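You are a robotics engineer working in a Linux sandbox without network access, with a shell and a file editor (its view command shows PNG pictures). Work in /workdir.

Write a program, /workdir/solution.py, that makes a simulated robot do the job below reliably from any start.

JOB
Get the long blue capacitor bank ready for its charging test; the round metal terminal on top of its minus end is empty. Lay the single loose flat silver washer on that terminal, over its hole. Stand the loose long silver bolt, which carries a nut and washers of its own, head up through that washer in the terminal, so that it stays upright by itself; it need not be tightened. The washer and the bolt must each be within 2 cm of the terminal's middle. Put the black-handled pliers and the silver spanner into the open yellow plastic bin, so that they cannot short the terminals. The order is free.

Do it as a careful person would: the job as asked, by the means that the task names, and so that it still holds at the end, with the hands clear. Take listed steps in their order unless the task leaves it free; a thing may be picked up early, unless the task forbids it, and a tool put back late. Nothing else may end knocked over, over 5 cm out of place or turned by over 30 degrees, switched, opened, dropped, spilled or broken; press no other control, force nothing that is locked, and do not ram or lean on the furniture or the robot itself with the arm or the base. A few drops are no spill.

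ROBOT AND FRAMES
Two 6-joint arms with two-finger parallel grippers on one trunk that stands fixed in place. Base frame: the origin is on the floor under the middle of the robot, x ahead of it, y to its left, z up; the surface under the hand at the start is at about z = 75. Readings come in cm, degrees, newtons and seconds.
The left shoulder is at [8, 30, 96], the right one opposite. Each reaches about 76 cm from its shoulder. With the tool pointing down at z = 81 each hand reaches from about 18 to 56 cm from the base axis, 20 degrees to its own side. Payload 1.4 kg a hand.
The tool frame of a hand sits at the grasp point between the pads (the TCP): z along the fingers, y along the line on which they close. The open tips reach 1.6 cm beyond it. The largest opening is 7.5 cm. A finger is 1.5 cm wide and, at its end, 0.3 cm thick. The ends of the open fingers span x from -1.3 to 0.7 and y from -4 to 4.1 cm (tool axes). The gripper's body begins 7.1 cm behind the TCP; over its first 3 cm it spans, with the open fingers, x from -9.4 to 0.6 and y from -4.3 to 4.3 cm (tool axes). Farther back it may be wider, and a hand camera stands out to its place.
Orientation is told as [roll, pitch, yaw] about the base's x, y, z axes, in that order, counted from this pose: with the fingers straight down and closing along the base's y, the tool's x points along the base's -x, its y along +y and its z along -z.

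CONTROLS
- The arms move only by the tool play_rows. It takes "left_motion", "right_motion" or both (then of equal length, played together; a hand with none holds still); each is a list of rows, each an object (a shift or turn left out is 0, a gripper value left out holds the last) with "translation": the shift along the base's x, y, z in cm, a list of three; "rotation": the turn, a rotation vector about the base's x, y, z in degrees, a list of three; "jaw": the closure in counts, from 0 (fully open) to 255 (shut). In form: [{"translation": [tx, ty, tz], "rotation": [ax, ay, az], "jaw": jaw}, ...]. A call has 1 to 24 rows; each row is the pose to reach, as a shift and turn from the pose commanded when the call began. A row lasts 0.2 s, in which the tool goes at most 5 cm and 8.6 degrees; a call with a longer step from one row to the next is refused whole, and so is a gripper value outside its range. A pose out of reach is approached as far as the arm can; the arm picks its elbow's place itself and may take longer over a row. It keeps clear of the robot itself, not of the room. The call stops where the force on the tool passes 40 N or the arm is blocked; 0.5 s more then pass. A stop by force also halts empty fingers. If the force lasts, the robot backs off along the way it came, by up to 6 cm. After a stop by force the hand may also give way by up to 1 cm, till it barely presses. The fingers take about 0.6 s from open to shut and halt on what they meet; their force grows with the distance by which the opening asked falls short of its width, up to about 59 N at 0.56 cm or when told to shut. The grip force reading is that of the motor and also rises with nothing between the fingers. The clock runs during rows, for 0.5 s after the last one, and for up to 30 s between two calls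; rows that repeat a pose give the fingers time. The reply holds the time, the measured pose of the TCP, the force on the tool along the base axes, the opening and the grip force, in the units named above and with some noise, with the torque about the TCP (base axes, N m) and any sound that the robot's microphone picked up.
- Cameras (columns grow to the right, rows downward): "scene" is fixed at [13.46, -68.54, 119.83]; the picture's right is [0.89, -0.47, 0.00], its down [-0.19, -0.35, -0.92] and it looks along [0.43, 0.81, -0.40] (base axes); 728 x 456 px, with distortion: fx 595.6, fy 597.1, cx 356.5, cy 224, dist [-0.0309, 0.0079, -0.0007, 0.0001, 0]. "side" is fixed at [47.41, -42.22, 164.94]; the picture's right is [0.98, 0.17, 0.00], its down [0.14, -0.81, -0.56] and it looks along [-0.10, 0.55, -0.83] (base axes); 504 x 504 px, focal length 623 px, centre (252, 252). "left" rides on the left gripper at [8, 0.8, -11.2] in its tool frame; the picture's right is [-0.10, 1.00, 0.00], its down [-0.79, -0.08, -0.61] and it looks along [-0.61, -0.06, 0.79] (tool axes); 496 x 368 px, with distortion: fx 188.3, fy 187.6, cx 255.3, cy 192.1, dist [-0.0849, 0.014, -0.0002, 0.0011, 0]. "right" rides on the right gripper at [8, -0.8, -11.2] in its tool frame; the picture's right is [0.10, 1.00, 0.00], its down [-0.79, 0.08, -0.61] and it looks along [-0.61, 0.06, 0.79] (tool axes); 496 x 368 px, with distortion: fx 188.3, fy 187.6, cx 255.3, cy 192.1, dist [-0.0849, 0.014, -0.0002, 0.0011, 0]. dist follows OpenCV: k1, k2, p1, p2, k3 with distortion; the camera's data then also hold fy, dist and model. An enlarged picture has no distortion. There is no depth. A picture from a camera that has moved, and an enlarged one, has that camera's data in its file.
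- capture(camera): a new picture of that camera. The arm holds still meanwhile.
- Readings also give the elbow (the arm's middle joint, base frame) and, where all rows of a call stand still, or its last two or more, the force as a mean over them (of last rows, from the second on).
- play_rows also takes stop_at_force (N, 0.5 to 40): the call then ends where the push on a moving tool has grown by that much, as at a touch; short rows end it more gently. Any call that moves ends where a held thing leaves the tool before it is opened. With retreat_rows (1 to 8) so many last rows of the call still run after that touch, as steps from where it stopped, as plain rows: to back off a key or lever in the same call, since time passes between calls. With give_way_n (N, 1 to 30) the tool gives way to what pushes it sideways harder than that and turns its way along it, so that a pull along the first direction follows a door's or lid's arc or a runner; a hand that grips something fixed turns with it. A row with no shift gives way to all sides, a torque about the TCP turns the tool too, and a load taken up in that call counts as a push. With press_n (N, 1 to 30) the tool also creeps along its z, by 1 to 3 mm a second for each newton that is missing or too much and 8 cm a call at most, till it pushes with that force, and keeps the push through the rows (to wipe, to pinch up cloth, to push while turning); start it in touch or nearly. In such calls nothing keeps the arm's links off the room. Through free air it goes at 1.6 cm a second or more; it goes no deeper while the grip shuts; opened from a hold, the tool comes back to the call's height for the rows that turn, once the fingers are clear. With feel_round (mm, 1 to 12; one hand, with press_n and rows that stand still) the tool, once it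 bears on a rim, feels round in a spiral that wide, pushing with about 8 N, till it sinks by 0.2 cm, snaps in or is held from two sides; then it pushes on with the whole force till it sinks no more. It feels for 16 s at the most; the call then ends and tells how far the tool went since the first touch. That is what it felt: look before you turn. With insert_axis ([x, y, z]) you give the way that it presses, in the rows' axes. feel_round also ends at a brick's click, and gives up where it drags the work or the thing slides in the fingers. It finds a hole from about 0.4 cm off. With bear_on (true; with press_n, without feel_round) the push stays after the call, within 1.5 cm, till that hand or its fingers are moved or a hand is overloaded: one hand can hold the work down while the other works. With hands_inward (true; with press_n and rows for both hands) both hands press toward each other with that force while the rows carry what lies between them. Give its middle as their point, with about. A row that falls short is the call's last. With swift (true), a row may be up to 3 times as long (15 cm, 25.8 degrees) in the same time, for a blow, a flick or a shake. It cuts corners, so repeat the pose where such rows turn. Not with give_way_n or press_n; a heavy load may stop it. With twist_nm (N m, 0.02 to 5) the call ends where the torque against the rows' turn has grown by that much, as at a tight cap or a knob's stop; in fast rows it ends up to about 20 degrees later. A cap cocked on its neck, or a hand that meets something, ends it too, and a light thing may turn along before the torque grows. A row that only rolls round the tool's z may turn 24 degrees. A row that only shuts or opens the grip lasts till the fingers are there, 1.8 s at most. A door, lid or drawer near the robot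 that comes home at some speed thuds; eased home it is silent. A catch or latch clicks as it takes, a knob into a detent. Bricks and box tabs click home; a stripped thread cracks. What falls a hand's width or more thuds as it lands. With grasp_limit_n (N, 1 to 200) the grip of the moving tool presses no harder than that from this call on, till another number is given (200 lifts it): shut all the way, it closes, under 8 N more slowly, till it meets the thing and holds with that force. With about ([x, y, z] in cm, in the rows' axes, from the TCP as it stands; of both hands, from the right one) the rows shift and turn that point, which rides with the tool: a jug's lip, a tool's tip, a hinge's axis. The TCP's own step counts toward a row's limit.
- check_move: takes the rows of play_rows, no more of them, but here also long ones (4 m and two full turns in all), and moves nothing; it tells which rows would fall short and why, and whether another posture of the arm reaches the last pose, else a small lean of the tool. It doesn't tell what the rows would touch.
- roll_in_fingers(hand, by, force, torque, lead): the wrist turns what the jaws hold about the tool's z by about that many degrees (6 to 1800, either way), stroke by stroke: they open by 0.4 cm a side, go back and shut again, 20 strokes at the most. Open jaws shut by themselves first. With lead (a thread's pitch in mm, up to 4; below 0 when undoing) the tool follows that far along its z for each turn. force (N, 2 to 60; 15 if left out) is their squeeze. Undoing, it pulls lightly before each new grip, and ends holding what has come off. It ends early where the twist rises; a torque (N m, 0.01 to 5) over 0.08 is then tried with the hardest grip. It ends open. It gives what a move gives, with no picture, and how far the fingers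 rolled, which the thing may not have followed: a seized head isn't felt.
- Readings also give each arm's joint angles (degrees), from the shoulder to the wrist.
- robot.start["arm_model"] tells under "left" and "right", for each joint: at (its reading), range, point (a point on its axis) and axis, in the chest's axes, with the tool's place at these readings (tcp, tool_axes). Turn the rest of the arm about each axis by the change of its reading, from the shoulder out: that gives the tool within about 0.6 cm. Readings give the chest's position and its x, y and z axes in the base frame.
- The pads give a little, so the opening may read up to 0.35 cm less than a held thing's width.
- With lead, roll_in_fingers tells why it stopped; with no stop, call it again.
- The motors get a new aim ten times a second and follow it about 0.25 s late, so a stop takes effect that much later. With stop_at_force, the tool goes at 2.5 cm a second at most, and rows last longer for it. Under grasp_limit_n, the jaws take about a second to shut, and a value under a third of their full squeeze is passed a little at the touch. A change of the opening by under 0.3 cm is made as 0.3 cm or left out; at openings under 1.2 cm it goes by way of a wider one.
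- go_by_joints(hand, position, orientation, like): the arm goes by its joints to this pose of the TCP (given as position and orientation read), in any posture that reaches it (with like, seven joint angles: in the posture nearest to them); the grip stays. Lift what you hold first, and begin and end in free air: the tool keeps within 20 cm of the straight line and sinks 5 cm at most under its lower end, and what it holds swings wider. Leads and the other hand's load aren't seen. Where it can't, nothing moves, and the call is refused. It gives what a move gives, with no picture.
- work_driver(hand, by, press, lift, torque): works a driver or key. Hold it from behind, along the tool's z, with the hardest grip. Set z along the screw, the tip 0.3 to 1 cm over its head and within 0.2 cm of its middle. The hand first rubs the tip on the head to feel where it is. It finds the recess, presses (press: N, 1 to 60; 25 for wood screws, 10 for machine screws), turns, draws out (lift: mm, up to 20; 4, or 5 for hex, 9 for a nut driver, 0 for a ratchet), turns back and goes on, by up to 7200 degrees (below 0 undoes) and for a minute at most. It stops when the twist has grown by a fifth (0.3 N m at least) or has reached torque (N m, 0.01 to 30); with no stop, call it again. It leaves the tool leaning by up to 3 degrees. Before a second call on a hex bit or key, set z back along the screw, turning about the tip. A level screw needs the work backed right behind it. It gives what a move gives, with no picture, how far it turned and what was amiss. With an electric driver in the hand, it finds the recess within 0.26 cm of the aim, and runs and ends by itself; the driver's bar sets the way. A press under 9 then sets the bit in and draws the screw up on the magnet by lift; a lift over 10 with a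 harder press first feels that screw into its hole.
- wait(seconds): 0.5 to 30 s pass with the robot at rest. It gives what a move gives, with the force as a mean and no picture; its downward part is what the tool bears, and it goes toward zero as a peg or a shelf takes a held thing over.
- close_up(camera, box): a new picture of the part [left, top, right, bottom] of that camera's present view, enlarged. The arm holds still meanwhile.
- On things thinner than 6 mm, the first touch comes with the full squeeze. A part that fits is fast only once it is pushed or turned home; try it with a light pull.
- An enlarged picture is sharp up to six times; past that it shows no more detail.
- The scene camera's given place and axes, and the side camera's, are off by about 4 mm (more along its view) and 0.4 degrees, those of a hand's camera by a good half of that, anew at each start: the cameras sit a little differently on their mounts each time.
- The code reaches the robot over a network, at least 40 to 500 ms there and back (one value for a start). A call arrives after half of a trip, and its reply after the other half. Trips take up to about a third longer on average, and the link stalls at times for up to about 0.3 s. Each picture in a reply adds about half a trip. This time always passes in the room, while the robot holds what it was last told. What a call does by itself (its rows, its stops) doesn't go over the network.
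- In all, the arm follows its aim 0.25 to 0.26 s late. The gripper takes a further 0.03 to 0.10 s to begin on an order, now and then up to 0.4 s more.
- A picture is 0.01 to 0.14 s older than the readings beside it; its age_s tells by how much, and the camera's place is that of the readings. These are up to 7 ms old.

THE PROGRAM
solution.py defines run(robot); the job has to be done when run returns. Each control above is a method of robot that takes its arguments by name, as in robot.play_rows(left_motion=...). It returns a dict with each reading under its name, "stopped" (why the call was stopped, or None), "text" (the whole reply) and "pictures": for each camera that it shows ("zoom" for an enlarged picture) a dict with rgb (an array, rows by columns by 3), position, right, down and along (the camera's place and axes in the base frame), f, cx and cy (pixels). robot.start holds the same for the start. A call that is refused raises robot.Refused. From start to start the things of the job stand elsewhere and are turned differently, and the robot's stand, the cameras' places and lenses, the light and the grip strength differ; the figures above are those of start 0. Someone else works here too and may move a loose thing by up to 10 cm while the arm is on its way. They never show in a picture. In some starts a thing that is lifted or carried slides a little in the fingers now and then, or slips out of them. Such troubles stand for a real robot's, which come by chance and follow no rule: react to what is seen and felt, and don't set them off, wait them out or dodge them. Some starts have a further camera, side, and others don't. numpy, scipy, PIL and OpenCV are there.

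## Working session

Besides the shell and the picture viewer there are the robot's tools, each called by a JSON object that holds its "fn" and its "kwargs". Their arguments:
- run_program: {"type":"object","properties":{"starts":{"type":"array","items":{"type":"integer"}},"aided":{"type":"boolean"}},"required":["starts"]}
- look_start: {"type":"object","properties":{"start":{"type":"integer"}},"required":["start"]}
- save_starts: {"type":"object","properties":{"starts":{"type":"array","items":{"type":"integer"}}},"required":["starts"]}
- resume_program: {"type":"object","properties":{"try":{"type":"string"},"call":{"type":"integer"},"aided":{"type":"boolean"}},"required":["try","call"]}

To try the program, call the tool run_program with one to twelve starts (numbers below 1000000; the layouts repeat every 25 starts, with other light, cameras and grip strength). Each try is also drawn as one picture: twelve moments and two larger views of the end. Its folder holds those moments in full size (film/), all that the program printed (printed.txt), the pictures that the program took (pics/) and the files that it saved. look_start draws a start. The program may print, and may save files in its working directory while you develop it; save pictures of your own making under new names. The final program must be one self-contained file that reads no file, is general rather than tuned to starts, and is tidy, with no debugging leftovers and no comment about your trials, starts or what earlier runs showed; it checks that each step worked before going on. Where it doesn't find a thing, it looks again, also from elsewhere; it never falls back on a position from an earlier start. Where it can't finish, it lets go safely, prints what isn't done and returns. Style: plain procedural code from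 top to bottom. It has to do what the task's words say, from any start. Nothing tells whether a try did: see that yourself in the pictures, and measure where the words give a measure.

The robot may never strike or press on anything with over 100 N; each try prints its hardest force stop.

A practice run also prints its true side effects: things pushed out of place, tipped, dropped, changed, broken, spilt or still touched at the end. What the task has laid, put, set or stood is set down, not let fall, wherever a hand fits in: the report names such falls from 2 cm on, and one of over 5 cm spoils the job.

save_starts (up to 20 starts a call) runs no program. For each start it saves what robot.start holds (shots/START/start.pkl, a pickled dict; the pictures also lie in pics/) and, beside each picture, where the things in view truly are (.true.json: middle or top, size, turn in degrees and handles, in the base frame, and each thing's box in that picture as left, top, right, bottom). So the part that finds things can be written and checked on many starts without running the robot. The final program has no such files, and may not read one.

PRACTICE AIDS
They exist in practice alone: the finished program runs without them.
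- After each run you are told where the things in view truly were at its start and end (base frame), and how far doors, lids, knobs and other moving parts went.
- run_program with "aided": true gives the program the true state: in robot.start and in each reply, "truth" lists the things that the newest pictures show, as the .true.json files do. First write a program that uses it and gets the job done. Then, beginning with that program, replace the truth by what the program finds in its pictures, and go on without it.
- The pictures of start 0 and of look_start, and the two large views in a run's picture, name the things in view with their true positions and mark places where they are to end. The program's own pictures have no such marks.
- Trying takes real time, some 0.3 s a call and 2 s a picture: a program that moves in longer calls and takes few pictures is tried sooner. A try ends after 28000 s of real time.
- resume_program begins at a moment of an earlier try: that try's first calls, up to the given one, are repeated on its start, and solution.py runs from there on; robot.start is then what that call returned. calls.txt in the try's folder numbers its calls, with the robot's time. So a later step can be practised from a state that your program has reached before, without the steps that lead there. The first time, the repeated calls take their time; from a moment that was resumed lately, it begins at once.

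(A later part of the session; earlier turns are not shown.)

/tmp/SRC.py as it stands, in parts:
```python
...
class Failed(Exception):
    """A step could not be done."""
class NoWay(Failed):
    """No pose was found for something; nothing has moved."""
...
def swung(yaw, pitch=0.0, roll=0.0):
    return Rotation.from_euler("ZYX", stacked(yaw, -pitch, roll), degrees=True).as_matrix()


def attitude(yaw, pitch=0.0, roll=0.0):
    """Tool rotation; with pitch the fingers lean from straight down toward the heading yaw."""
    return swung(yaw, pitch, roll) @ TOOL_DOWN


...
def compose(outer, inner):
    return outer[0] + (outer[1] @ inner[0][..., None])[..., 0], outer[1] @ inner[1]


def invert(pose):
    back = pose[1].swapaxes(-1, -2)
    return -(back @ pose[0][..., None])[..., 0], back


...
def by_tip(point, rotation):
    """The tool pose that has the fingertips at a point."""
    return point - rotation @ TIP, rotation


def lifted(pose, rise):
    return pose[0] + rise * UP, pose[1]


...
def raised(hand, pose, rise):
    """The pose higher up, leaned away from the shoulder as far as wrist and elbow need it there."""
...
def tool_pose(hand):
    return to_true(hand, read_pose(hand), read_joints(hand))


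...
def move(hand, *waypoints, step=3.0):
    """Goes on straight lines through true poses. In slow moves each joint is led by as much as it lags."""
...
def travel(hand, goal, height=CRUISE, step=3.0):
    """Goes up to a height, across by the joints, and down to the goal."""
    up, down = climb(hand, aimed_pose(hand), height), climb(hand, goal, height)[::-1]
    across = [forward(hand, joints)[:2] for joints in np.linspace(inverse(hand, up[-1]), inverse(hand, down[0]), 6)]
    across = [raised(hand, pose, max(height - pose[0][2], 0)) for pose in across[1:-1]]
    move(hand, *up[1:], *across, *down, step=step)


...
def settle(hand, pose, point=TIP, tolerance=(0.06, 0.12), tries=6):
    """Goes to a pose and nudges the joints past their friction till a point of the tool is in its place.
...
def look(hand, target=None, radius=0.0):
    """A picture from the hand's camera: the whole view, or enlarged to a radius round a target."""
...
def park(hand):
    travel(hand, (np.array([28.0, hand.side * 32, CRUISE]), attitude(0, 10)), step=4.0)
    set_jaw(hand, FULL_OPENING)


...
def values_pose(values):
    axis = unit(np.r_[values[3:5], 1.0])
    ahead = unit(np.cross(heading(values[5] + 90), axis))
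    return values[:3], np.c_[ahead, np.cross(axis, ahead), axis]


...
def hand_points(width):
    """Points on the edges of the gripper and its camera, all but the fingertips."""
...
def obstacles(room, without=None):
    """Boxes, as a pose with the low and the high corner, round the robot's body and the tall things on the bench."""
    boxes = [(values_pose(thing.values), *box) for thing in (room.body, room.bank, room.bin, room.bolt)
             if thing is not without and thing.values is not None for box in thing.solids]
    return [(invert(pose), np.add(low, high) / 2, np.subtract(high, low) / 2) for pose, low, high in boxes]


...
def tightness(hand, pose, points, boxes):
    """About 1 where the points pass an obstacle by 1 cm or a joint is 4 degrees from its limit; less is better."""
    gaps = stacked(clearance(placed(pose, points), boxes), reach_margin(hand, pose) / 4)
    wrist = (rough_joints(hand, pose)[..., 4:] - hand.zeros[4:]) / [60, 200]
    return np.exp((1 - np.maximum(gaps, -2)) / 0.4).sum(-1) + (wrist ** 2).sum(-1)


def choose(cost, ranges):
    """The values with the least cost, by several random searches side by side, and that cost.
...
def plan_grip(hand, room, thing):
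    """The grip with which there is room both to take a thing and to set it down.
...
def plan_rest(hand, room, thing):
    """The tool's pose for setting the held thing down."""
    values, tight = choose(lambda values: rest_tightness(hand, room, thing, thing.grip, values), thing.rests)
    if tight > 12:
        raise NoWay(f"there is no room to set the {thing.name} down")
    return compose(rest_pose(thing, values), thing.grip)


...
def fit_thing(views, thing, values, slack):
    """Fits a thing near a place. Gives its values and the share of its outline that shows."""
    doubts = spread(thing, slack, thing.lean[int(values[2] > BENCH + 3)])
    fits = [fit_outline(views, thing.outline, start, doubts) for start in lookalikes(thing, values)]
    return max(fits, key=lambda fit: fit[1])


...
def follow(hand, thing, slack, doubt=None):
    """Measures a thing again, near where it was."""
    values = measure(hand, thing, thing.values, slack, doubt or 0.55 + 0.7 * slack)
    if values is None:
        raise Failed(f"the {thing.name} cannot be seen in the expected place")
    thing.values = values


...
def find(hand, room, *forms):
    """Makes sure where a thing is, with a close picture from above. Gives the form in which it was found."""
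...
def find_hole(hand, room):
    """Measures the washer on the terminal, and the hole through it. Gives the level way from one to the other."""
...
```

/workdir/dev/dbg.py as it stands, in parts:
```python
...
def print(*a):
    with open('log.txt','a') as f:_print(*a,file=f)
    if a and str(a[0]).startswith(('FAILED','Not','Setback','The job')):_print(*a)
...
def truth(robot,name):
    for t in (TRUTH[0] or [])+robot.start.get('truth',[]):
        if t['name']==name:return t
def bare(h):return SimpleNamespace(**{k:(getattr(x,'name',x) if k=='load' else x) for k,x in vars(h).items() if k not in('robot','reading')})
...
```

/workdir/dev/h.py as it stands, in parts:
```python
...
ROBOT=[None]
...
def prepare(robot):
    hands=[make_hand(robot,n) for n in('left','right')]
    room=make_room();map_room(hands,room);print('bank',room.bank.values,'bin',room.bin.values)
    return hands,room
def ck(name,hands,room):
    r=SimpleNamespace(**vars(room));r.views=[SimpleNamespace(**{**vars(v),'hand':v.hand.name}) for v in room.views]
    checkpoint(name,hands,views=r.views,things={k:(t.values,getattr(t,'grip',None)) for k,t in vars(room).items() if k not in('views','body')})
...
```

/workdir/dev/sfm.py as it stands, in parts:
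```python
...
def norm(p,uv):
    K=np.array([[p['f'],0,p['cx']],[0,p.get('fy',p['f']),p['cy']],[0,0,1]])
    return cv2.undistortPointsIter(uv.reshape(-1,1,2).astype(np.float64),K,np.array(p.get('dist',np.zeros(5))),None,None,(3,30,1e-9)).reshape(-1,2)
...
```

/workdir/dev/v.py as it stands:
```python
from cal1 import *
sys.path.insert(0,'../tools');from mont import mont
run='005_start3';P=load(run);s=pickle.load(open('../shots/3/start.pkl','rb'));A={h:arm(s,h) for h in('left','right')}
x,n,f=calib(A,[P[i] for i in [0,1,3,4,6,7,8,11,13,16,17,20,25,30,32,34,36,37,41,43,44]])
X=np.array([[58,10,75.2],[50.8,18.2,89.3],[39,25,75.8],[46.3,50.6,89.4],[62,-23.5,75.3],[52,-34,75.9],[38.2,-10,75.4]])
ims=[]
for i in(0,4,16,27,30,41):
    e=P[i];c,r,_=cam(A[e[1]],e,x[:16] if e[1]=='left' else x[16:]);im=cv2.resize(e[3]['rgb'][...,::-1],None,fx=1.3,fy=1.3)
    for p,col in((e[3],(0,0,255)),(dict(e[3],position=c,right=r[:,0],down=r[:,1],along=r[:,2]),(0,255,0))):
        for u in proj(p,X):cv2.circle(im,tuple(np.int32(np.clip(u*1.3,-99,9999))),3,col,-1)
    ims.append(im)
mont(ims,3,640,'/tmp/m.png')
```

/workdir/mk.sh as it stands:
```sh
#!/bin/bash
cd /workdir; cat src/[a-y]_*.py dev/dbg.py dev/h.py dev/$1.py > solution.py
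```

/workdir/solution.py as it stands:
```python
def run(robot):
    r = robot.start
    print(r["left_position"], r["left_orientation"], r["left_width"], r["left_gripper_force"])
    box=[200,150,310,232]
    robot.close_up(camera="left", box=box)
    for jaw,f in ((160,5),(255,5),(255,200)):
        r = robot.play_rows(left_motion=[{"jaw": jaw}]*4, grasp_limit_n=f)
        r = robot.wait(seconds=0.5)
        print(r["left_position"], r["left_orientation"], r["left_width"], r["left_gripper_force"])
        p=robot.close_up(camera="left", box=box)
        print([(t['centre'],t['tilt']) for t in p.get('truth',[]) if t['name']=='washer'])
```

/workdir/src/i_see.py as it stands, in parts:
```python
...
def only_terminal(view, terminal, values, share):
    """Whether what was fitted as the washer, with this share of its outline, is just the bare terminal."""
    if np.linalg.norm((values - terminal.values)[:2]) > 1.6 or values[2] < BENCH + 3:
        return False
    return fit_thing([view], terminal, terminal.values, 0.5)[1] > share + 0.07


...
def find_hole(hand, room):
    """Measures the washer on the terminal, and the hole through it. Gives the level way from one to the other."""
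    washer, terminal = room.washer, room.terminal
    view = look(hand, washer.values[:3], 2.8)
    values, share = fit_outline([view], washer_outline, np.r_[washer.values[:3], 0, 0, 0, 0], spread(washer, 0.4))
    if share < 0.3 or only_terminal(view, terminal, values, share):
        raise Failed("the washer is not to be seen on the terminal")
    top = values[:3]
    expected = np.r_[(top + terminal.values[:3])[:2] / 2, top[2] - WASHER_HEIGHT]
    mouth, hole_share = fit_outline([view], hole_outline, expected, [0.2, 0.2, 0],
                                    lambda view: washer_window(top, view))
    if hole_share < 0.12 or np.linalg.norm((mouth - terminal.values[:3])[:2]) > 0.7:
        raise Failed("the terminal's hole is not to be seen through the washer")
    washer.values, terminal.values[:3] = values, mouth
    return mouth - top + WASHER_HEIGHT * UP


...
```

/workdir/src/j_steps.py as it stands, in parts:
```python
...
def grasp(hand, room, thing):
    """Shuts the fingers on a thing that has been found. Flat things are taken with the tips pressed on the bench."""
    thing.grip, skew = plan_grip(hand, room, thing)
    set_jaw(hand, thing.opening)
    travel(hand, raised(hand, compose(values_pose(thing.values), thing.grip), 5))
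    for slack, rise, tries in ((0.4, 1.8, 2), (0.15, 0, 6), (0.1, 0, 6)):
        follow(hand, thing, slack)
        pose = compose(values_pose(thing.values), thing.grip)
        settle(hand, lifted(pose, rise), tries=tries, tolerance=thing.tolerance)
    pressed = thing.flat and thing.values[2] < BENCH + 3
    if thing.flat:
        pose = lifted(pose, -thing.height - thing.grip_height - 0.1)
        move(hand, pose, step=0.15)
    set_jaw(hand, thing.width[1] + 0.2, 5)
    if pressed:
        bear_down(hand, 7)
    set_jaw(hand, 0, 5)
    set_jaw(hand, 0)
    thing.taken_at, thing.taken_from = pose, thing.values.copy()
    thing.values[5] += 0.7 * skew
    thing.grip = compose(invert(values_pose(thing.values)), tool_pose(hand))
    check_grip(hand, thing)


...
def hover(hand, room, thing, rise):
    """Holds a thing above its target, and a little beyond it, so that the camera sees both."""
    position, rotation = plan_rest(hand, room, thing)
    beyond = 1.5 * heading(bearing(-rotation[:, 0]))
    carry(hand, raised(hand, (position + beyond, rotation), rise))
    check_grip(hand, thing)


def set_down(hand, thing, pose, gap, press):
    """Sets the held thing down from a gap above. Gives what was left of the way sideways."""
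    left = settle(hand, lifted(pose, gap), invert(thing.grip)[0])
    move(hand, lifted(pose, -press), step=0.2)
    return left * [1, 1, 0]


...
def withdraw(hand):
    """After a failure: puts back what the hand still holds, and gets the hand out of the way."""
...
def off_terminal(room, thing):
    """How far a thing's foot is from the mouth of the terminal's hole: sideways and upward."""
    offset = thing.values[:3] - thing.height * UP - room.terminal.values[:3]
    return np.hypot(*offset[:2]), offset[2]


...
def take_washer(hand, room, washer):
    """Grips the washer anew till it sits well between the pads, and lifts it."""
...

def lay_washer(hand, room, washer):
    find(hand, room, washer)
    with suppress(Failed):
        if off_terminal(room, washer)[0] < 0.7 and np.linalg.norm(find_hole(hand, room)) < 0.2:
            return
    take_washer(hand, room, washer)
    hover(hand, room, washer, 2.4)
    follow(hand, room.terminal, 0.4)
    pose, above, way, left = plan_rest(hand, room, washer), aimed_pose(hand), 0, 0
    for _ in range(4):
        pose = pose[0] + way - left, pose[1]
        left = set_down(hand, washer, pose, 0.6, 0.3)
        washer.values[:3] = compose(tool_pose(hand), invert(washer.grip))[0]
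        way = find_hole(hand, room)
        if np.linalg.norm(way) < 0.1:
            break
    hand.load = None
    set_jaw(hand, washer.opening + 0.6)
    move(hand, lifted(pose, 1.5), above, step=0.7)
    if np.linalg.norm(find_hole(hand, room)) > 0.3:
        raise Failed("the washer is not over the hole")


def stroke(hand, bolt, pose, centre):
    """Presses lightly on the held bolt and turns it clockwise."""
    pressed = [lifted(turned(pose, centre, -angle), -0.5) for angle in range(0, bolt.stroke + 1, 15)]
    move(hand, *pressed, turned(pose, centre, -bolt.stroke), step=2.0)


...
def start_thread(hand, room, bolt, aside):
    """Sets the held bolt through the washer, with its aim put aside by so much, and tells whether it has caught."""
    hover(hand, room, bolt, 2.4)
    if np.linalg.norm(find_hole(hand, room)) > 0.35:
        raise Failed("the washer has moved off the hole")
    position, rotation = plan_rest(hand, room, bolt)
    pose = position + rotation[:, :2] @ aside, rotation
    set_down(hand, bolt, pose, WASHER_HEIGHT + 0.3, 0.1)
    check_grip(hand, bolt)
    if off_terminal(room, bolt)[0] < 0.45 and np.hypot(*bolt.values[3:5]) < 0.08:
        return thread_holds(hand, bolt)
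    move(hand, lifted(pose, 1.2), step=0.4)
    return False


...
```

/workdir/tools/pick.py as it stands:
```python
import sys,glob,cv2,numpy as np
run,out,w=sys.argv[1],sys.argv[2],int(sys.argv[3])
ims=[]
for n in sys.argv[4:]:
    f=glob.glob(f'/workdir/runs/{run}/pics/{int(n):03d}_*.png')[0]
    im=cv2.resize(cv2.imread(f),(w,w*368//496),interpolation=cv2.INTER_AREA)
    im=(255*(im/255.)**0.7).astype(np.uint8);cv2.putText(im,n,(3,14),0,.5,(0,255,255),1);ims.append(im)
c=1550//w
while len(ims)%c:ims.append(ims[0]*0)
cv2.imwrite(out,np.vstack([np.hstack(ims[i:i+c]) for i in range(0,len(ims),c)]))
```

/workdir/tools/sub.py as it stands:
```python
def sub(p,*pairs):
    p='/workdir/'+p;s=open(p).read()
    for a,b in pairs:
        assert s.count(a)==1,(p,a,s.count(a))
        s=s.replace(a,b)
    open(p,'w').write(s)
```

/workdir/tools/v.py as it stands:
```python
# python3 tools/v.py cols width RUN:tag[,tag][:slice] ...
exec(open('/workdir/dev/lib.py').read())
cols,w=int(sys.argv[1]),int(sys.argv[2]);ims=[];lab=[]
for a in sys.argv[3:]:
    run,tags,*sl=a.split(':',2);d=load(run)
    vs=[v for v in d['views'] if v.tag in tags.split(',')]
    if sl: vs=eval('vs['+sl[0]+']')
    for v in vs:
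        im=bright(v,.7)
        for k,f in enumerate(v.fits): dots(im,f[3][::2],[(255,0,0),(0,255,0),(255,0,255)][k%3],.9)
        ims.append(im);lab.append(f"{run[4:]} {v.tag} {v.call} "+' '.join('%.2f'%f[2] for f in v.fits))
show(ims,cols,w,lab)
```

{"fn": "resume_program", "kwargs": {"try": "077_start253", "call": 484, "aided": true}}

```text
start 253: the program ran to its end; ended at 719 s after 10 calls; force stops 0; side effects: none; picture: runs/080_start253/film.png
truly, at the start (base frame, cm): washer middle [58.0, 10.0, 75.1], turned -90.0 degrees; supercapacitor bank middle [48.5, 34.9, 82.1], turned -82.0 degrees; minus terminal bolt middle [39.0, 25.0, 78.4], turned -90.0 degrees; pliers middle [43.8, 10.1, 75.6], turned 81.0 degrees; parts bin middle [58.0, -12.0, 81.2], turned -90.0 degrees; spanner middle [38.2, -10.0, 75.4], turned 83.0 degrees; minus terminal nut middle [39.0, 25.0, 76.5], turned to 90.0 degrees (shut 0.0, open 12470.0); minus terminal washer middle [39.0, 25.0, 75.8], slid to -0.02 (shut 0.0, open 4.3); marker pen middle [52.0, -34.0, 75.9], turned 7.0 degrees; pen middle [50.0, -41.0, 75.5], turned -6.0 degrees; unmarked bare wire end middle [53.9, 25.4, 75.1], turned -90.0 degrees; plus terminal washer middle [46.3, 50.6, 89.4], slid to -0.0 (shut 0.0, open 2.7); plus spring washer middle [46.3, 50.6, 89.6], slid to 0.03 (shut 0.0, open 2.8); plus terminal nut middle [46.3, 50.6, 90.0], turned to 90.0 degrees (shut 0.0, open 7862.0); plus terminal bolt middle [46.3, 50.6, 91.1], turned -82.0 degrees; adapter minus wire middle [58.0, 36.6, 75.2]
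truly, at the end (base frame, cm): washer middle [51.4, 18.5, 89.4], turned -73.0 degrees; supercapacitor bank middle [48.5, 34.9, 82.1], turned -82.0 degrees; minus terminal bolt middle [39.3, 25.0, 78.4], turned -91.0 degrees; pliers middle [57.5, -12.0, 76.5], turned 0.0 degrees; parts bin middle [58.0, -12.0, 81.2], turned -90.0 degrees; spanner middle [58.0, -13.4, 75.8], turned -2.0 degrees; unmarked bare wire end middle [53.9, 25.4, 75.1], turned -90.0 degrees; minus terminal nut middle [39.3, 25.0, 76.5], turned to 90.0 degrees (shut 0.0, open 12470.0); black banana plug middle [65.1, 23.2, 78.3], turned -97.0 degrees; minus terminal washer middle [39.3, 25.0, 75.8], slid to -0.02 (shut 0.0, open 4.3); red banana plug middle [65.4, 25.1, 78.3], turned -97.0 degrees; black alligator clip middle [50.9, 4.3, 75.6], turned 138.0 degrees; black clip lead middle [63.7, 14.3, 75.2]; black alligator clip lever middle [50.2, 4.0, 75.6], turned to -0.0 degrees (shut 0.0, open 38.0); black meter lead middle [61.6, 32.2, 76.2]; multimeter range dial middle [69.4, 23.7, 78.4], turned to 54.0 degrees (shut 0.0, open 180.0)
truly, parts that move: minus terminal nut turns from 0 (shut) to 12470 (open) degrees: 90 at the start, 90 to 90 on the way, 90 at the end; minus terminal washer slides from 0 (shut) to 43 (open) mm: -0.2 at the start, -0.2 to -0.2 on the way, -0.2 at the end; plus terminal washer slides from 0 (shut) to 27 (open) mm: -0 at the start, -0 to -0 on the way, -0 at the end; plus spring washer slides from 0 (shut) to 28 (open) mm: 0.3 at the start, 0.3 to 0.3 on the way, 0.3 at the end; plus terminal nut turns from 0 (shut) to 7862 (open) degrees: 90 at the start, 90 to 90 on the way, 90 at the end; pliers handle turns from 0 (shut) to 34 (open) degrees: 5 at the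 start, -0 to 5 on the way, 0 at the end; black alligator clip lever turns from 0 (shut) to 38 (open) degrees: -0 at the start, -0 to -0 on the way, -0 at the end; multimeter range dial turns from 0 (shut) to 180 (open) degrees: 54 at the start, 54 to 54 on the way, 54 at the end
[50.53, 19.23, 90.49] [1.5, -17.2, -11.0] 3.33 0.0
[50.54, 19.24, 90.48] [1.5, -17.2, -11.0] 2.92 0.1
[([50.5, 18.6, 89.4], 0)]
[50.54, 19.25, 90.48] [1.5, -17.2, -10.9] 2.28 4.1
[([50.9, 18.6, 89.4], 0)]
[50.56, 19.19, 90.96] [1.3, -17.6, -11.0] 0.0 45.5
[([51.4, 18.5, 89.4], 0)]
```

```bash
cd /workdir && cp final_v4.py solution.py; ls runs/080_start253/pics | grep zoom.png | tail -4; python tools/pick.py 080_start253 /tmp/s.png 387 $(ls runs/080_start253/pics | grep zoom.png | sort -n | tail -4 | sed 's/_zoom.png//')
```

```text
533_zoom.png
536_zoom.png
539_zoom.png
542_zoom.png
```

View /tmp/s.png

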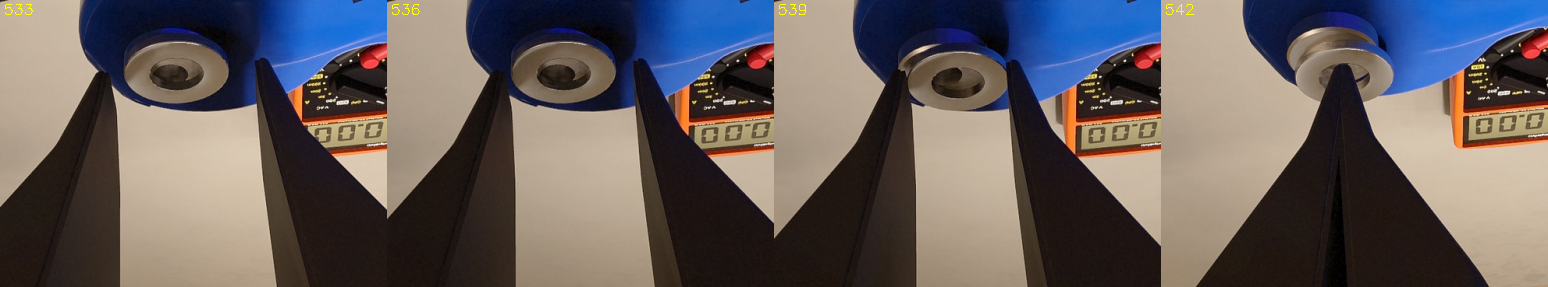

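```bash
cd /workdir && cp -r src src_v4 && python - <<'EOF'
exec(open('/workdir/tools/sub.py').read())
s=open('src/j_steps.py').read()
a=s.index('def lay_washer');b=s.index('def stroke(')
new='''def centre_washer(hand, room, washer):
    """Shuts the fingers lightly round both the laid washer and the terminal, in two directions at right angles."""
    def pinch(values, swing):
        yaw = values[0] + swing
        return by_tip(washer.values[:3] - 0.7 * UP - 0.5 * swung(yaw)[..., 0], attitude(yaw, values[1]))

    def cost(values):
        return sum(tightness(hand, pinch(values, swing), hand_points(wide), obstacles(room)) for swing in swings)

    swings, wide = (45, -45), 5.0
    values, tight = choose(cost, [(-120, 120, 0, 9999), (5, 38, 8, 15)])
    if tight > 10:
        raise NoWay("there is no room to centre the washer")
    set_jaw(hand, wide)
    for swing in swings:
        above = raised(hand, pinch(values, swing), 5)
        travel(hand, above, above[0][2])
        for slack, rise in ((0.4, 1.5), (0.15, 0)):
            follow(hand, washer, slack)
            settle(hand, lifted(pinch(values, swing), rise), tolerance=(0.15, 0.15), tries=3)
        set_jaw(hand, washer.width[0] - 0.1, 5)
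        set_jaw(hand, wide)
        move(hand, lifted(pinch(values, swing), 1.5), above, step=1.0)


def lay_washer(hand, room, washer):
    find(hand, room, washer)
    if off_terminal(room, washer)[0] > 1:
        take_washer(hand, room, washer)
        hover(hand, room, washer, 2.4)
        follow(hand, room.terminal, 0.4)
        pose = plan_rest(hand, room, washer)
        set_down(hand, washer, pose, 0.6, 0.3)
        washer.values[:3] = compose(tool_pose(hand), invert(washer.grip))[0]
        find_hole(hand, room)
        hand.load = None
        set_jaw(hand, washer.opening + 0.6)
        move(hand, lifted(pose, 1.5), step=0.7)
    centre_washer(hand, room, washer)
    if np.linalg.norm(find_hole(hand, room)) > 0.3:
        raise Failed("the washer is not over the hole")


'''
open('src/j_steps.py','w').write(s[:a]+new+s[b:])
EOF
grep -n "pressed" src/*.py; grep -n "set_down" src/*.py
cat > dev/w5.py <<'EOF'
_jaw=set_jaw
PEEK=[None]
def tw():
    t=truth(ROBOT[0],'washer');b=truth(ROBOT[0],'supercapacitor bank')
    return (np.array(t['centre'])-b['centre']-[2.37,-16.55,7.3]),t['tilt']
def set_jaw(hand,width,force=200):
    out=_jaw(hand,width,force)
    w=PEEK[0]
    if w is not None and width<3:
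        v=look(hand,w.values[:3],2.8,'peek');x,q=fit_thing([v],w,w.values,0.3)
        rel=compose(invert(tool_pose(hand)),values_pose(x))[0]-TIP
        print('   PEEK',CALLS[0],'w',out,'%.2f'%q,'rel',rel,*tw())
    return out
def go(robot):
    hands,room=prepare(robot);hand=hands[0];w=room.washer
    PEEK[0]=None
    lay_washer(hand,room,w);print('LAID',*tw());park(hand);ck('laid',hands,room)
    for off in ((.6,0),(-.5,.5),(0,-.8)):
        try:
            find(hand,room,w)
            w.grip=plan_grip(hand,room,w)[0];set_jaw(hand,w.opening)
            travel(hand,raised(hand,compose(values_pose(w.values),w.grip),4));follow(hand,w,.4)
            pose=compose(values_pose(w.values),w.grip);settle(hand,lifted(pose,1),tries=2);follow(hand,w,.2)
            pose=compose(values_pose(w.values),w.grip);pose=lifted(pose,-.42);settle(hand,pose,tries=4)
            set_jaw(hand,2.0,5);p2=(pose[0]+np.r_[off,0.3],pose[1]);move(hand,lifted(pose,.5),step=.5);settle(hand,p2,tries=2);move(hand,lifted(p2,-.4),step=.3)
            set_jaw(hand,4);move(hand,lifted(p2,2),step=.7);park(hand)
            find(hand,room,w);print('MOVED',*tw());PEEK[0]=w
            lay_washer(hand,room,w);PEEK[0]=None;print('LAID',*tw());park(hand)
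        except Failed as e:
            PEEK[0]=None;print('FAILED',e);withdraw(hand)
EOF
./mk.sh w5
```

```text
src/e_things.py:11:# and its state: by how much the pliers' handles are pressed together, or 1 for a spanner on its back.
src/j_steps.py:22:    """Shuts the fingers on a thing that has been found. Flat things are taken with the tips pressed on the bench."""
src/j_steps.py:30:    pressed = thing.flat and thing.values[2] < BENCH + 3
src/j_steps.py:35:    if pressed:
src/j_steps.py:216:    pressed = [lifted(turned(pose, centre, -angle), -0.5) for angle in range(0, bolt.stroke + 1, 15)]
src/j_steps.py:217:    move(hand, *pressed, turned(pose, centre, -bolt.stroke), step=2.0)
src/j_steps.py:64:def set_down(hand, thing, pose, gap, press):
src/j_steps.py:203:        set_down(hand, washer, pose, 0.6, 0.3)
src/j_steps.py:241:    set_down(hand, bolt, pose, WASHER_HEIGHT + 0.3, 0.1)
src/j_steps.py:281:    set_down(hand, fallen, pose, 1.2, 0.0)
```

{"fn": "run_program", "kwargs": {"starts": [253,259], "aided": true}}

```text
start 253: the program ran to its end; ended at 510 s after 362 calls; force stops 0; side effects: none; picture: runs/081_start253/film.png
truly, at the start (base frame, cm): washer middle [58.0, 10.0, 75.1], turned -90.0 degrees; supercapacitor bank middle [48.5, 34.9, 82.1], turned -82.0 degrees; minus terminal bolt middle [39.0, 25.0, 78.4], turned -90.0 degrees; pliers middle [43.8, 10.1, 75.6], turned 81.0 degrees; parts bin middle [58.0, -12.0, 81.2], turned -90.0 degrees; spanner middle [38.2, -10.0, 75.4], turned 83.0 degrees; minus terminal nut middle [39.0, 25.0, 76.5], turned to 90.0 degrees (shut 0.0, open 12470.0); minus terminal washer middle [39.0, 25.0, 75.8], slid to -0.02 (shut 0.0, open 4.3); marker pen middle [52.0, -34.0,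 75.9], turned 7.0 degrees; pen middle [50.0, -41.0, 75.5], turned -6.0 degrees; unmarked bare wire end middle [53.9, 25.4, 75.1], turned -90.0 degrees; plus terminal washer middle [46.3, 50.6, 89.4], slid to -0.0 (shut 0.0, open 2.7); plus spring washer middle [46.3, 50.6, 89.6], slid to 0.03 (shut 0.0, open 2.8); plus terminal nut middle [46.3, 50.6, 90.0], turned to 90.0 degrees (shut 0.0, open 7862.0); plus terminal bolt middle [46.3, 50.6, 91.1], turned -82.0 degrees; adapter minus wire middle [58.0, 36.6, 75.2]
truly, at the end (base frame, cm): washer middle [50.9, 18.3, 89.4], turned -136.0 degrees; supercapacitor bank middle [48.5, 34.9, 82.1], turned -82.0 degrees; minus terminal bolt middle [39.0, 25.0, 78.4], turned -90.0 degrees; pliers middle [43.8, 10.1, 75.6], turned 81.0 degrees; parts bin middle [58.0, -12.0, 81.2], turned -90.0 degrees; spanner middle [38.2, -10.0, 75.4], turned 83.0 degrees; minus terminal nut middle [39.0, 25.0, 76.5], turned to 90.0 degrees (shut 0.0, open 12470.0); minus terminal washer middle [39.0, 25.0, 75.8], slid to -0.02 (shut 0.0, open 4.3); plus terminal bolt middle [46.3, 50.6, 91.1], turned -82.0 degrees; plus terminal nut middle [46.3, 50.6, 90.0], turned to 90.0 degrees (shut 0.0, open 7862.0); plus terminal washer middle [46.3, 50.6, 89.4], slid to -0.0 (shut 0.0, open 2.7); pen middle [50.0, -41.0, 75.5], turned -6.0 degrees; marker pen middle [52.0, -34.0, 75.9], turned 7.0 degrees; pliers handle middle [41.7, 10.3, 75.6], turned to 5.0 degrees (shut 0.0, open 34.0); unmarked bare wire end middle [53.9, 25.4, 75.1], turned -91.0 degrees; adapter minus wire middle [58.0, 36.6, 75.2]
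truly, parts that move: minus terminal nut turns from 0 (shut) to 12470 (open) degrees: 90 at the start, 90 to 90 on the way, 90 at the end; minus terminal washer slides from 0 (shut) to 43 (open) mm: -0.2 at the start, -0.2 to -0.2 on the way, -0.2 at the end; plus terminal washer slides from 0 (shut) to 27 (open) mm: -0 at the start, -0 to -0 on the way, -0 at the end; plus spring washer slides from 0 (shut) to 28 (open) mm: 0.3 at the start, 0.3 to 0.3 on the way, 0.3 at the end; plus terminal nut turns from 0 (shut) to 7862 (open) degrees: 90 at the start, 90 to 90 on the way, 90 at the end; pliers handle turns from 0 (shut) to 34 (open) degrees: 5 at the start, 5 to 5 on the way, 5 at the end; black alligator clip lever turns from 0 (shut) to 38 (open) degrees: -0 at the start, -0 to -0 on the way, -0 at the end; minus spring washer slides from 0 (shut) to 44 (open) mm: 0.3 at the start, 0.3 to 0.3 on the way, 0.3 at the end

start 259: the program crashed; ended at 190 s after 146 calls; force stops 0; side effects: none; picture: runs/081_start259/film.png
truly, at the start (base frame, cm): washer middle [48.0, 10.0, 75.1], turned -90.0 degrees; supercapacitor bank middle [38.5, 34.9, 82.1], turned -82.0 degrees; minus terminal bolt middle [29.0, 25.0, 78.4], turned -90.0 degrees; pliers middle [31.4, 6.2, 75.6], turned 76.0 degrees; parts bin middle [48.0, -12.0, 81.2], turned -90.0 degrees; spanner middle [30.9, -16.2, 75.4], turned 101.0 degrees; minus terminal nut middle [29.0, 25.0, 76.5], turned to 90.0 degrees (shut 0.0, open 12470.0); marker pen middle [42.0, -34.0, 75.9], turned 7.0 degrees; minus terminal washer middle [29.0, 25.0, 75.8], slid to -0.02 (shut 0.0, open 4.3); pen middle [40.0, -41.0, 75.5], turned -6.0 degrees; glass fuse middle [52.0,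 -23.5, 75.3], turned -65.0 degrees; plus terminal washer middle [36.3, 50.6, 89.4], slid to -0.0 (shut 0.0, open 2.7); plus spring washer middle [36.3, 50.6, 89.6], slid to 0.03 (shut 0.0, open 2.8); ceramic fuse middle [56.0, -24.7, 75.3], turned -105.0 degrees; plus terminal nut middle [36.3, 50.6, 90.0], turned to 90.0 degrees (shut 0.0, open 7862.0); plus terminal bolt middle [36.3, 50.6, 91.1], turned -82.0 degrees
truly, at the end (base frame, cm): washer middle [40.9, 18.5, 89.4], turned -101.0 degrees; supercapacitor bank middle [38.5, 34.9, 82.1], turned -82.0 degrees; minus terminal bolt middle [29.0, 25.0, 78.4], turned -90.0 degrees; pliers middle [31.4, 6.2, 75.6], turned 76.0 degrees; parts bin middle [48.0, -12.0, 81.2], turned -90.0 degrees; spanner middle [30.9, -16.2, 75.4], turned 101.0 degrees; black banana plug middle [55.1, 23.2, 78.3], turned -97.0 degrees; minus terminal nut middle [29.0, 25.0, 76.5], turned to 90.0 degrees (shut 0.0, open 12470.0); red banana plug middle [55.4, 25.1, 78.3], turned -97.0 degrees; minus terminal washer middle [29.0, 25.0, 75.8], slid to -0.02 (shut 0.0, open 4.3); black alligator clip middle [40.9, 4.3, 75.6], turned 138.0 degrees; black alligator clip lever middle [40.2, 4.0, 75.6], turned to -0.0 degrees (shut 0.0, open 38.0); black clip lead middle [53.7, 14.3, 75.2]; pliers handle middle [29.4, 6.6, 75.6], turned to 5.0 degrees (shut 0.0, open 34.0); multimeter range dial middle [59.4, 23.7, 78.4], turned to 54.0 degrees (shut 0.0, open 180.0); black meter lead middle [51.6, 32.2, 76.2]
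truly, parts that move: minus terminal nut turns from 0 (shut) to 12470 (open) degrees: 90 at the start, 90 to 90 on the way, 90 at the end; minus terminal washer slides from 0 (shut) to 43 (open) mm: -0.2 at the start, -0.2 to -0.2 on the way, -0.2 at the end; plus terminal washer slides from 0 (shut) to 27 (open) mm: -0 at the start, -0 to -0 on the way, -0 at the end; plus spring washer slides from 0 (shut) to 28 (open) mm: 0.3 at the start, 0.3 to 0.3 on the way, 0.3 at the end; plus terminal nut turns from 0 (shut) to 7862 (open) degrees: 90 at the start, 90 to 90 on the way, 90 at the end; pliers handle turns from 0 (shut) to 34 (open) degrees: 5 at the start, 5 to 5 on the way, 5 at the end; black alligator clip lever turns from 0 (shut) to 38 (open) degrees: -0 at the start, -0 to -0 on the way, -0 at the end; multimeter range dial turns from 0 (shut) to 180 (open) degrees: 54 at the start, 54 to 54 on the way, 54 at the end
Traceback (most recent call last):
  File "solution.py", line 1599, in run
    try:go(robot)
        ~~^^^^^^^
  File "solution.py", line 1671, in go
    lay_washer(hand,room,w);print('LAID',*tw());park(hand);ck('laid',hands,room)
    ~~~~~~~~~~^^^^^^^^^^^^^
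  File "solution.py", line 1411, in lay_washer
    centre_washer(hand, room, washer)
    ~~~~~~~~~~~~~^^^^^^^^^^^^^^^^^^^^
  File "solution.py", line 1391, in centre_washer
    follow(hand, washer, slack)
    ~~~~~~^^^^^^^^^^^^^^^^^^^^^
  File "solution.py", line 1100, in follow
    raise Failed(f"the {thing.name} cannot be seen in the expected place")
<run_path>.Failed: the washer cannot be seen in the expected place
```

```bash
cd /workdir && grep -v "settle\|washer ok" runs/081_start253/log.txt | cut -c1-150 | tail -n +8; echo; tail -7 runs/081_start259/log.txt | cut -c1-200; python3 tools/v.py 5 300 081_start253:peek 081_start259:seat 081_start259:washer:-2:
```

```text
  plan [  0.    0.    0.  -10.8   0.    0. ] 1.4
  129 washer held 0.70 0.69 [ 52.26  17.8   92.07  -0.09   0.02 -10.49   0.  ] w 2.21 in [0.53 0.07 1.2 ] [52.2, 17.6, 92.0] 7
  131 terminal ok   0.67 [51.03 18.49 89.2   0.    0.    0.    0.  ] d [ 0.08  0.21 -0.07  0.  ] w 2.21 tip [52.46 17.68 91.74] [48.5, 34.9, 82.1] -82
  plan [  0.    0.    0.  -49.2   0.    0. ] 2.0
  141 seat 0.62 0.47 [51.14 18.22 89.49] [-0.11  0.12] [51.0, 18.2, 89.4]
  167 seat 0.46 0.40 [51.22 18.21 89.85] [-0.02  0.02] [50.9, 18.3, 89.4]
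LAID [ 0.03 -0.05  0.  ] 0
checkpoint laid call 169
  plan [  0.  -21.3  18.    0.    0.    0.    0.    0.  -17.7   0.    0. ] 1.1
MOVED [ 0.13 -0.05  0.  ] 0
   PEEK 216 w 2.28 0.57 rel [-0.83  0.04 -0.32] [0.23 0.15 0.  ] 0
   PEEK 229 w 2.28 0.54 rel [-0.55  0.03 -0.63] [ 0.03 -0.05  0.  ] 0
  234 seat 0.46 0.33 [51.31 18.33 89.86] [-0.01 -0.02] [50.9, 18.3, 89.4]
LAID [ 0.03 -0.05  0.  ] 0
  plan [  0.  -21.3  18.1   0.    0.    0.    0.    0.  -23.2   0.    0. ] 1.1
MOVED [ 0.03 -0.05  0.  ] 0
   PEEK 280 w 2.28 0.56 rel [-0.65  0.07 -0.42] [ 0.03 -0.05  0.  ] 0
   PEEK 293 w 2.28 0.55 rel [-0.68  0.04 -0.42] [ 0.03 -0.05  0.1 ] 0
  297 seat 0.48 0.35 [51.26 18.34 89.84] [-0.   -0.01] [50.9, 18.3, 89.4]
LAID [ 0.03 -0.05  0.  ] 0
  plan [  0.  -21.3  18.    0.    0.    0.    0.    0.  -23.2   0.    0. ] 1.1
MOVED [ 0.23 -0.75  0.  ] 0
   PEEK 343 w 2.28 0.59 rel [-0.74  0.05 -0.54] [-0.17 -0.15  0.1 ] 2
   PEEK 355 w 2.31 0.55 rel [-0.52  0.05 -0.57] [ 0.03 -0.05  0.2 ] 1
  360 seat 0.49 0.28 [51.25 18.21 89.85] [ 0.04 -0.  ] [50.9, 18.3, 89.4]
LAID [ 0.03 -0.05  0.  ] 0

  plan [ 0.   0.   0.  -9.9  0.   0. ] 0.6
  131 washer held 0.70 0.70 [42.7  18.05 92.2  -0.01  0.01 -9.7   0.  ] w 2.27 in [0.17 0.02 1.41] [42.6, 18.0, 92.0] 1
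  133 terminal ok   0.55 [40.92 18.4  89.48  0.    0.    0.    0.  ] d [ 0.07  0.11 -0.11  0.  ] w 2.27 tip [42.42 18.09 91.95] [38.5, 34.9, 82.1] -82.0 0
  plan [  0.    0.    0.  -11.8   0.    0. ] 0.8
     settle 4 [-0.05 -0.    0.01]
  140 seat 0.53 0.43 [40.85 18.45 89.7 ] [-0.01 -0.12] [40.9, 18.5, 89.4]
  146 washer MISS 0.50 [40.28 18.19 91.07  0.    0.    0.    0.  ] d [-0.57 -0.26  1.36  0.  ] w 4.97 tip [40.25 17.97 94.17] [40.9, 18.5, 89.4] -101.0 0
```

View /workdir/pics/m.png

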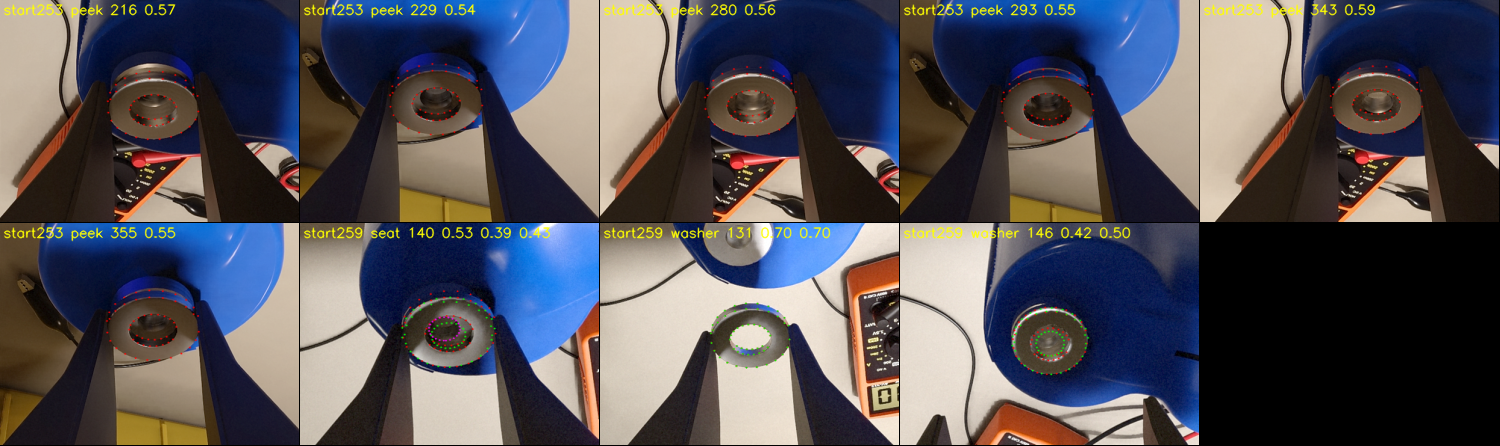

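```bash
cd /workdir && python - <<'EOF'
exec(open('/workdir/tools/sub.py').read())
sub('src/i_see.py',
('''    return fit_thing([view], terminal, terminal.values, 0.5)[1] > share + 0.07
''','''    bare, bare_share = fit_thing([view], terminal, terminal.values, 0.5)
    return bare_share > share + 0.07 and bare[2] < terminal.values[2] + 0.8
'''),
('Gives the level way from one to the other."""','Gives how far apart their middles are."""'),
('''    return mouth - top + WASHER_HEIGHT * UP
''','''    return np.linalg.norm((mouth - top)[:2])
'''))
sub('src/j_steps.py',
('''Flat things are taken with the tips pressed on the bench."""''','''Flat things are taken with the tips pressed down."""'''),
('''    pressed = thing.flat and thing.values[2] < BENCH + 3
''',''),
('''    if pressed:
''','''    if thing.flat:
'''),
('''    """Sets the held thing down from a gap above. Gives what was left of the way sideways."""
    left = settle(hand, lifted(pose, gap), invert(thing.grip)[0])
    move(hand, lifted(pose, -press), step=0.2)
    return left * [1, 1, 0]
''','''    """Sets the held thing down from a gap above."""
    settle(hand, lifted(pose, gap), invert(thing.grip)[0])
    move(hand, lifted(pose, -press), step=0.2)
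'''),
('''        move(hand, lifted(pinch(values, swing), 1.5), above, step=1.0)
''','''        move(hand, lifted(pinch(values, swing), 1.5), above, step=1.0)
    move(hand, raised(hand, pinch(values, 0), 5))
'''),
('if np.linalg.norm(find_hole(hand, room)) > 0.3:','if find_hole(hand, room) > 0.3:'),
('if np.linalg.norm(find_hole(hand, room)) > 0.35:','if find_hole(hand, room) > 0.35:'))
EOF
grep -n "settle(" src/*.py; ./mk.sh w5
```

```text
src/b_arm.py:199:def settle(hand, pose, point=TIP, tolerance=(0.06, 0.12), tries=6):
src/j_steps.py:29:        settle(hand, lifted(pose, rise), tries=tries, tolerance=thing.tolerance)
src/j_steps.py:65:    settle(hand, lifted(pose, gap), invert(thing.grip)[0])
src/j_steps.py:87:        settle(hand, lifted(compose(place, thing.grip), rise), invert(thing.grip)[0], tries=2)
src/j_steps.py:136:    settle(hand, path[0], tolerance=(0.25, 0.5), tries=2)
src/j_steps.py:188:            settle(hand, lifted(pinch(values, swing), rise), tolerance=(0.15, 0.15), tries=3)
src/j_steps.py:255:        settle(hand, pose, tolerance=(0.12, 0.15), tries=3)
```

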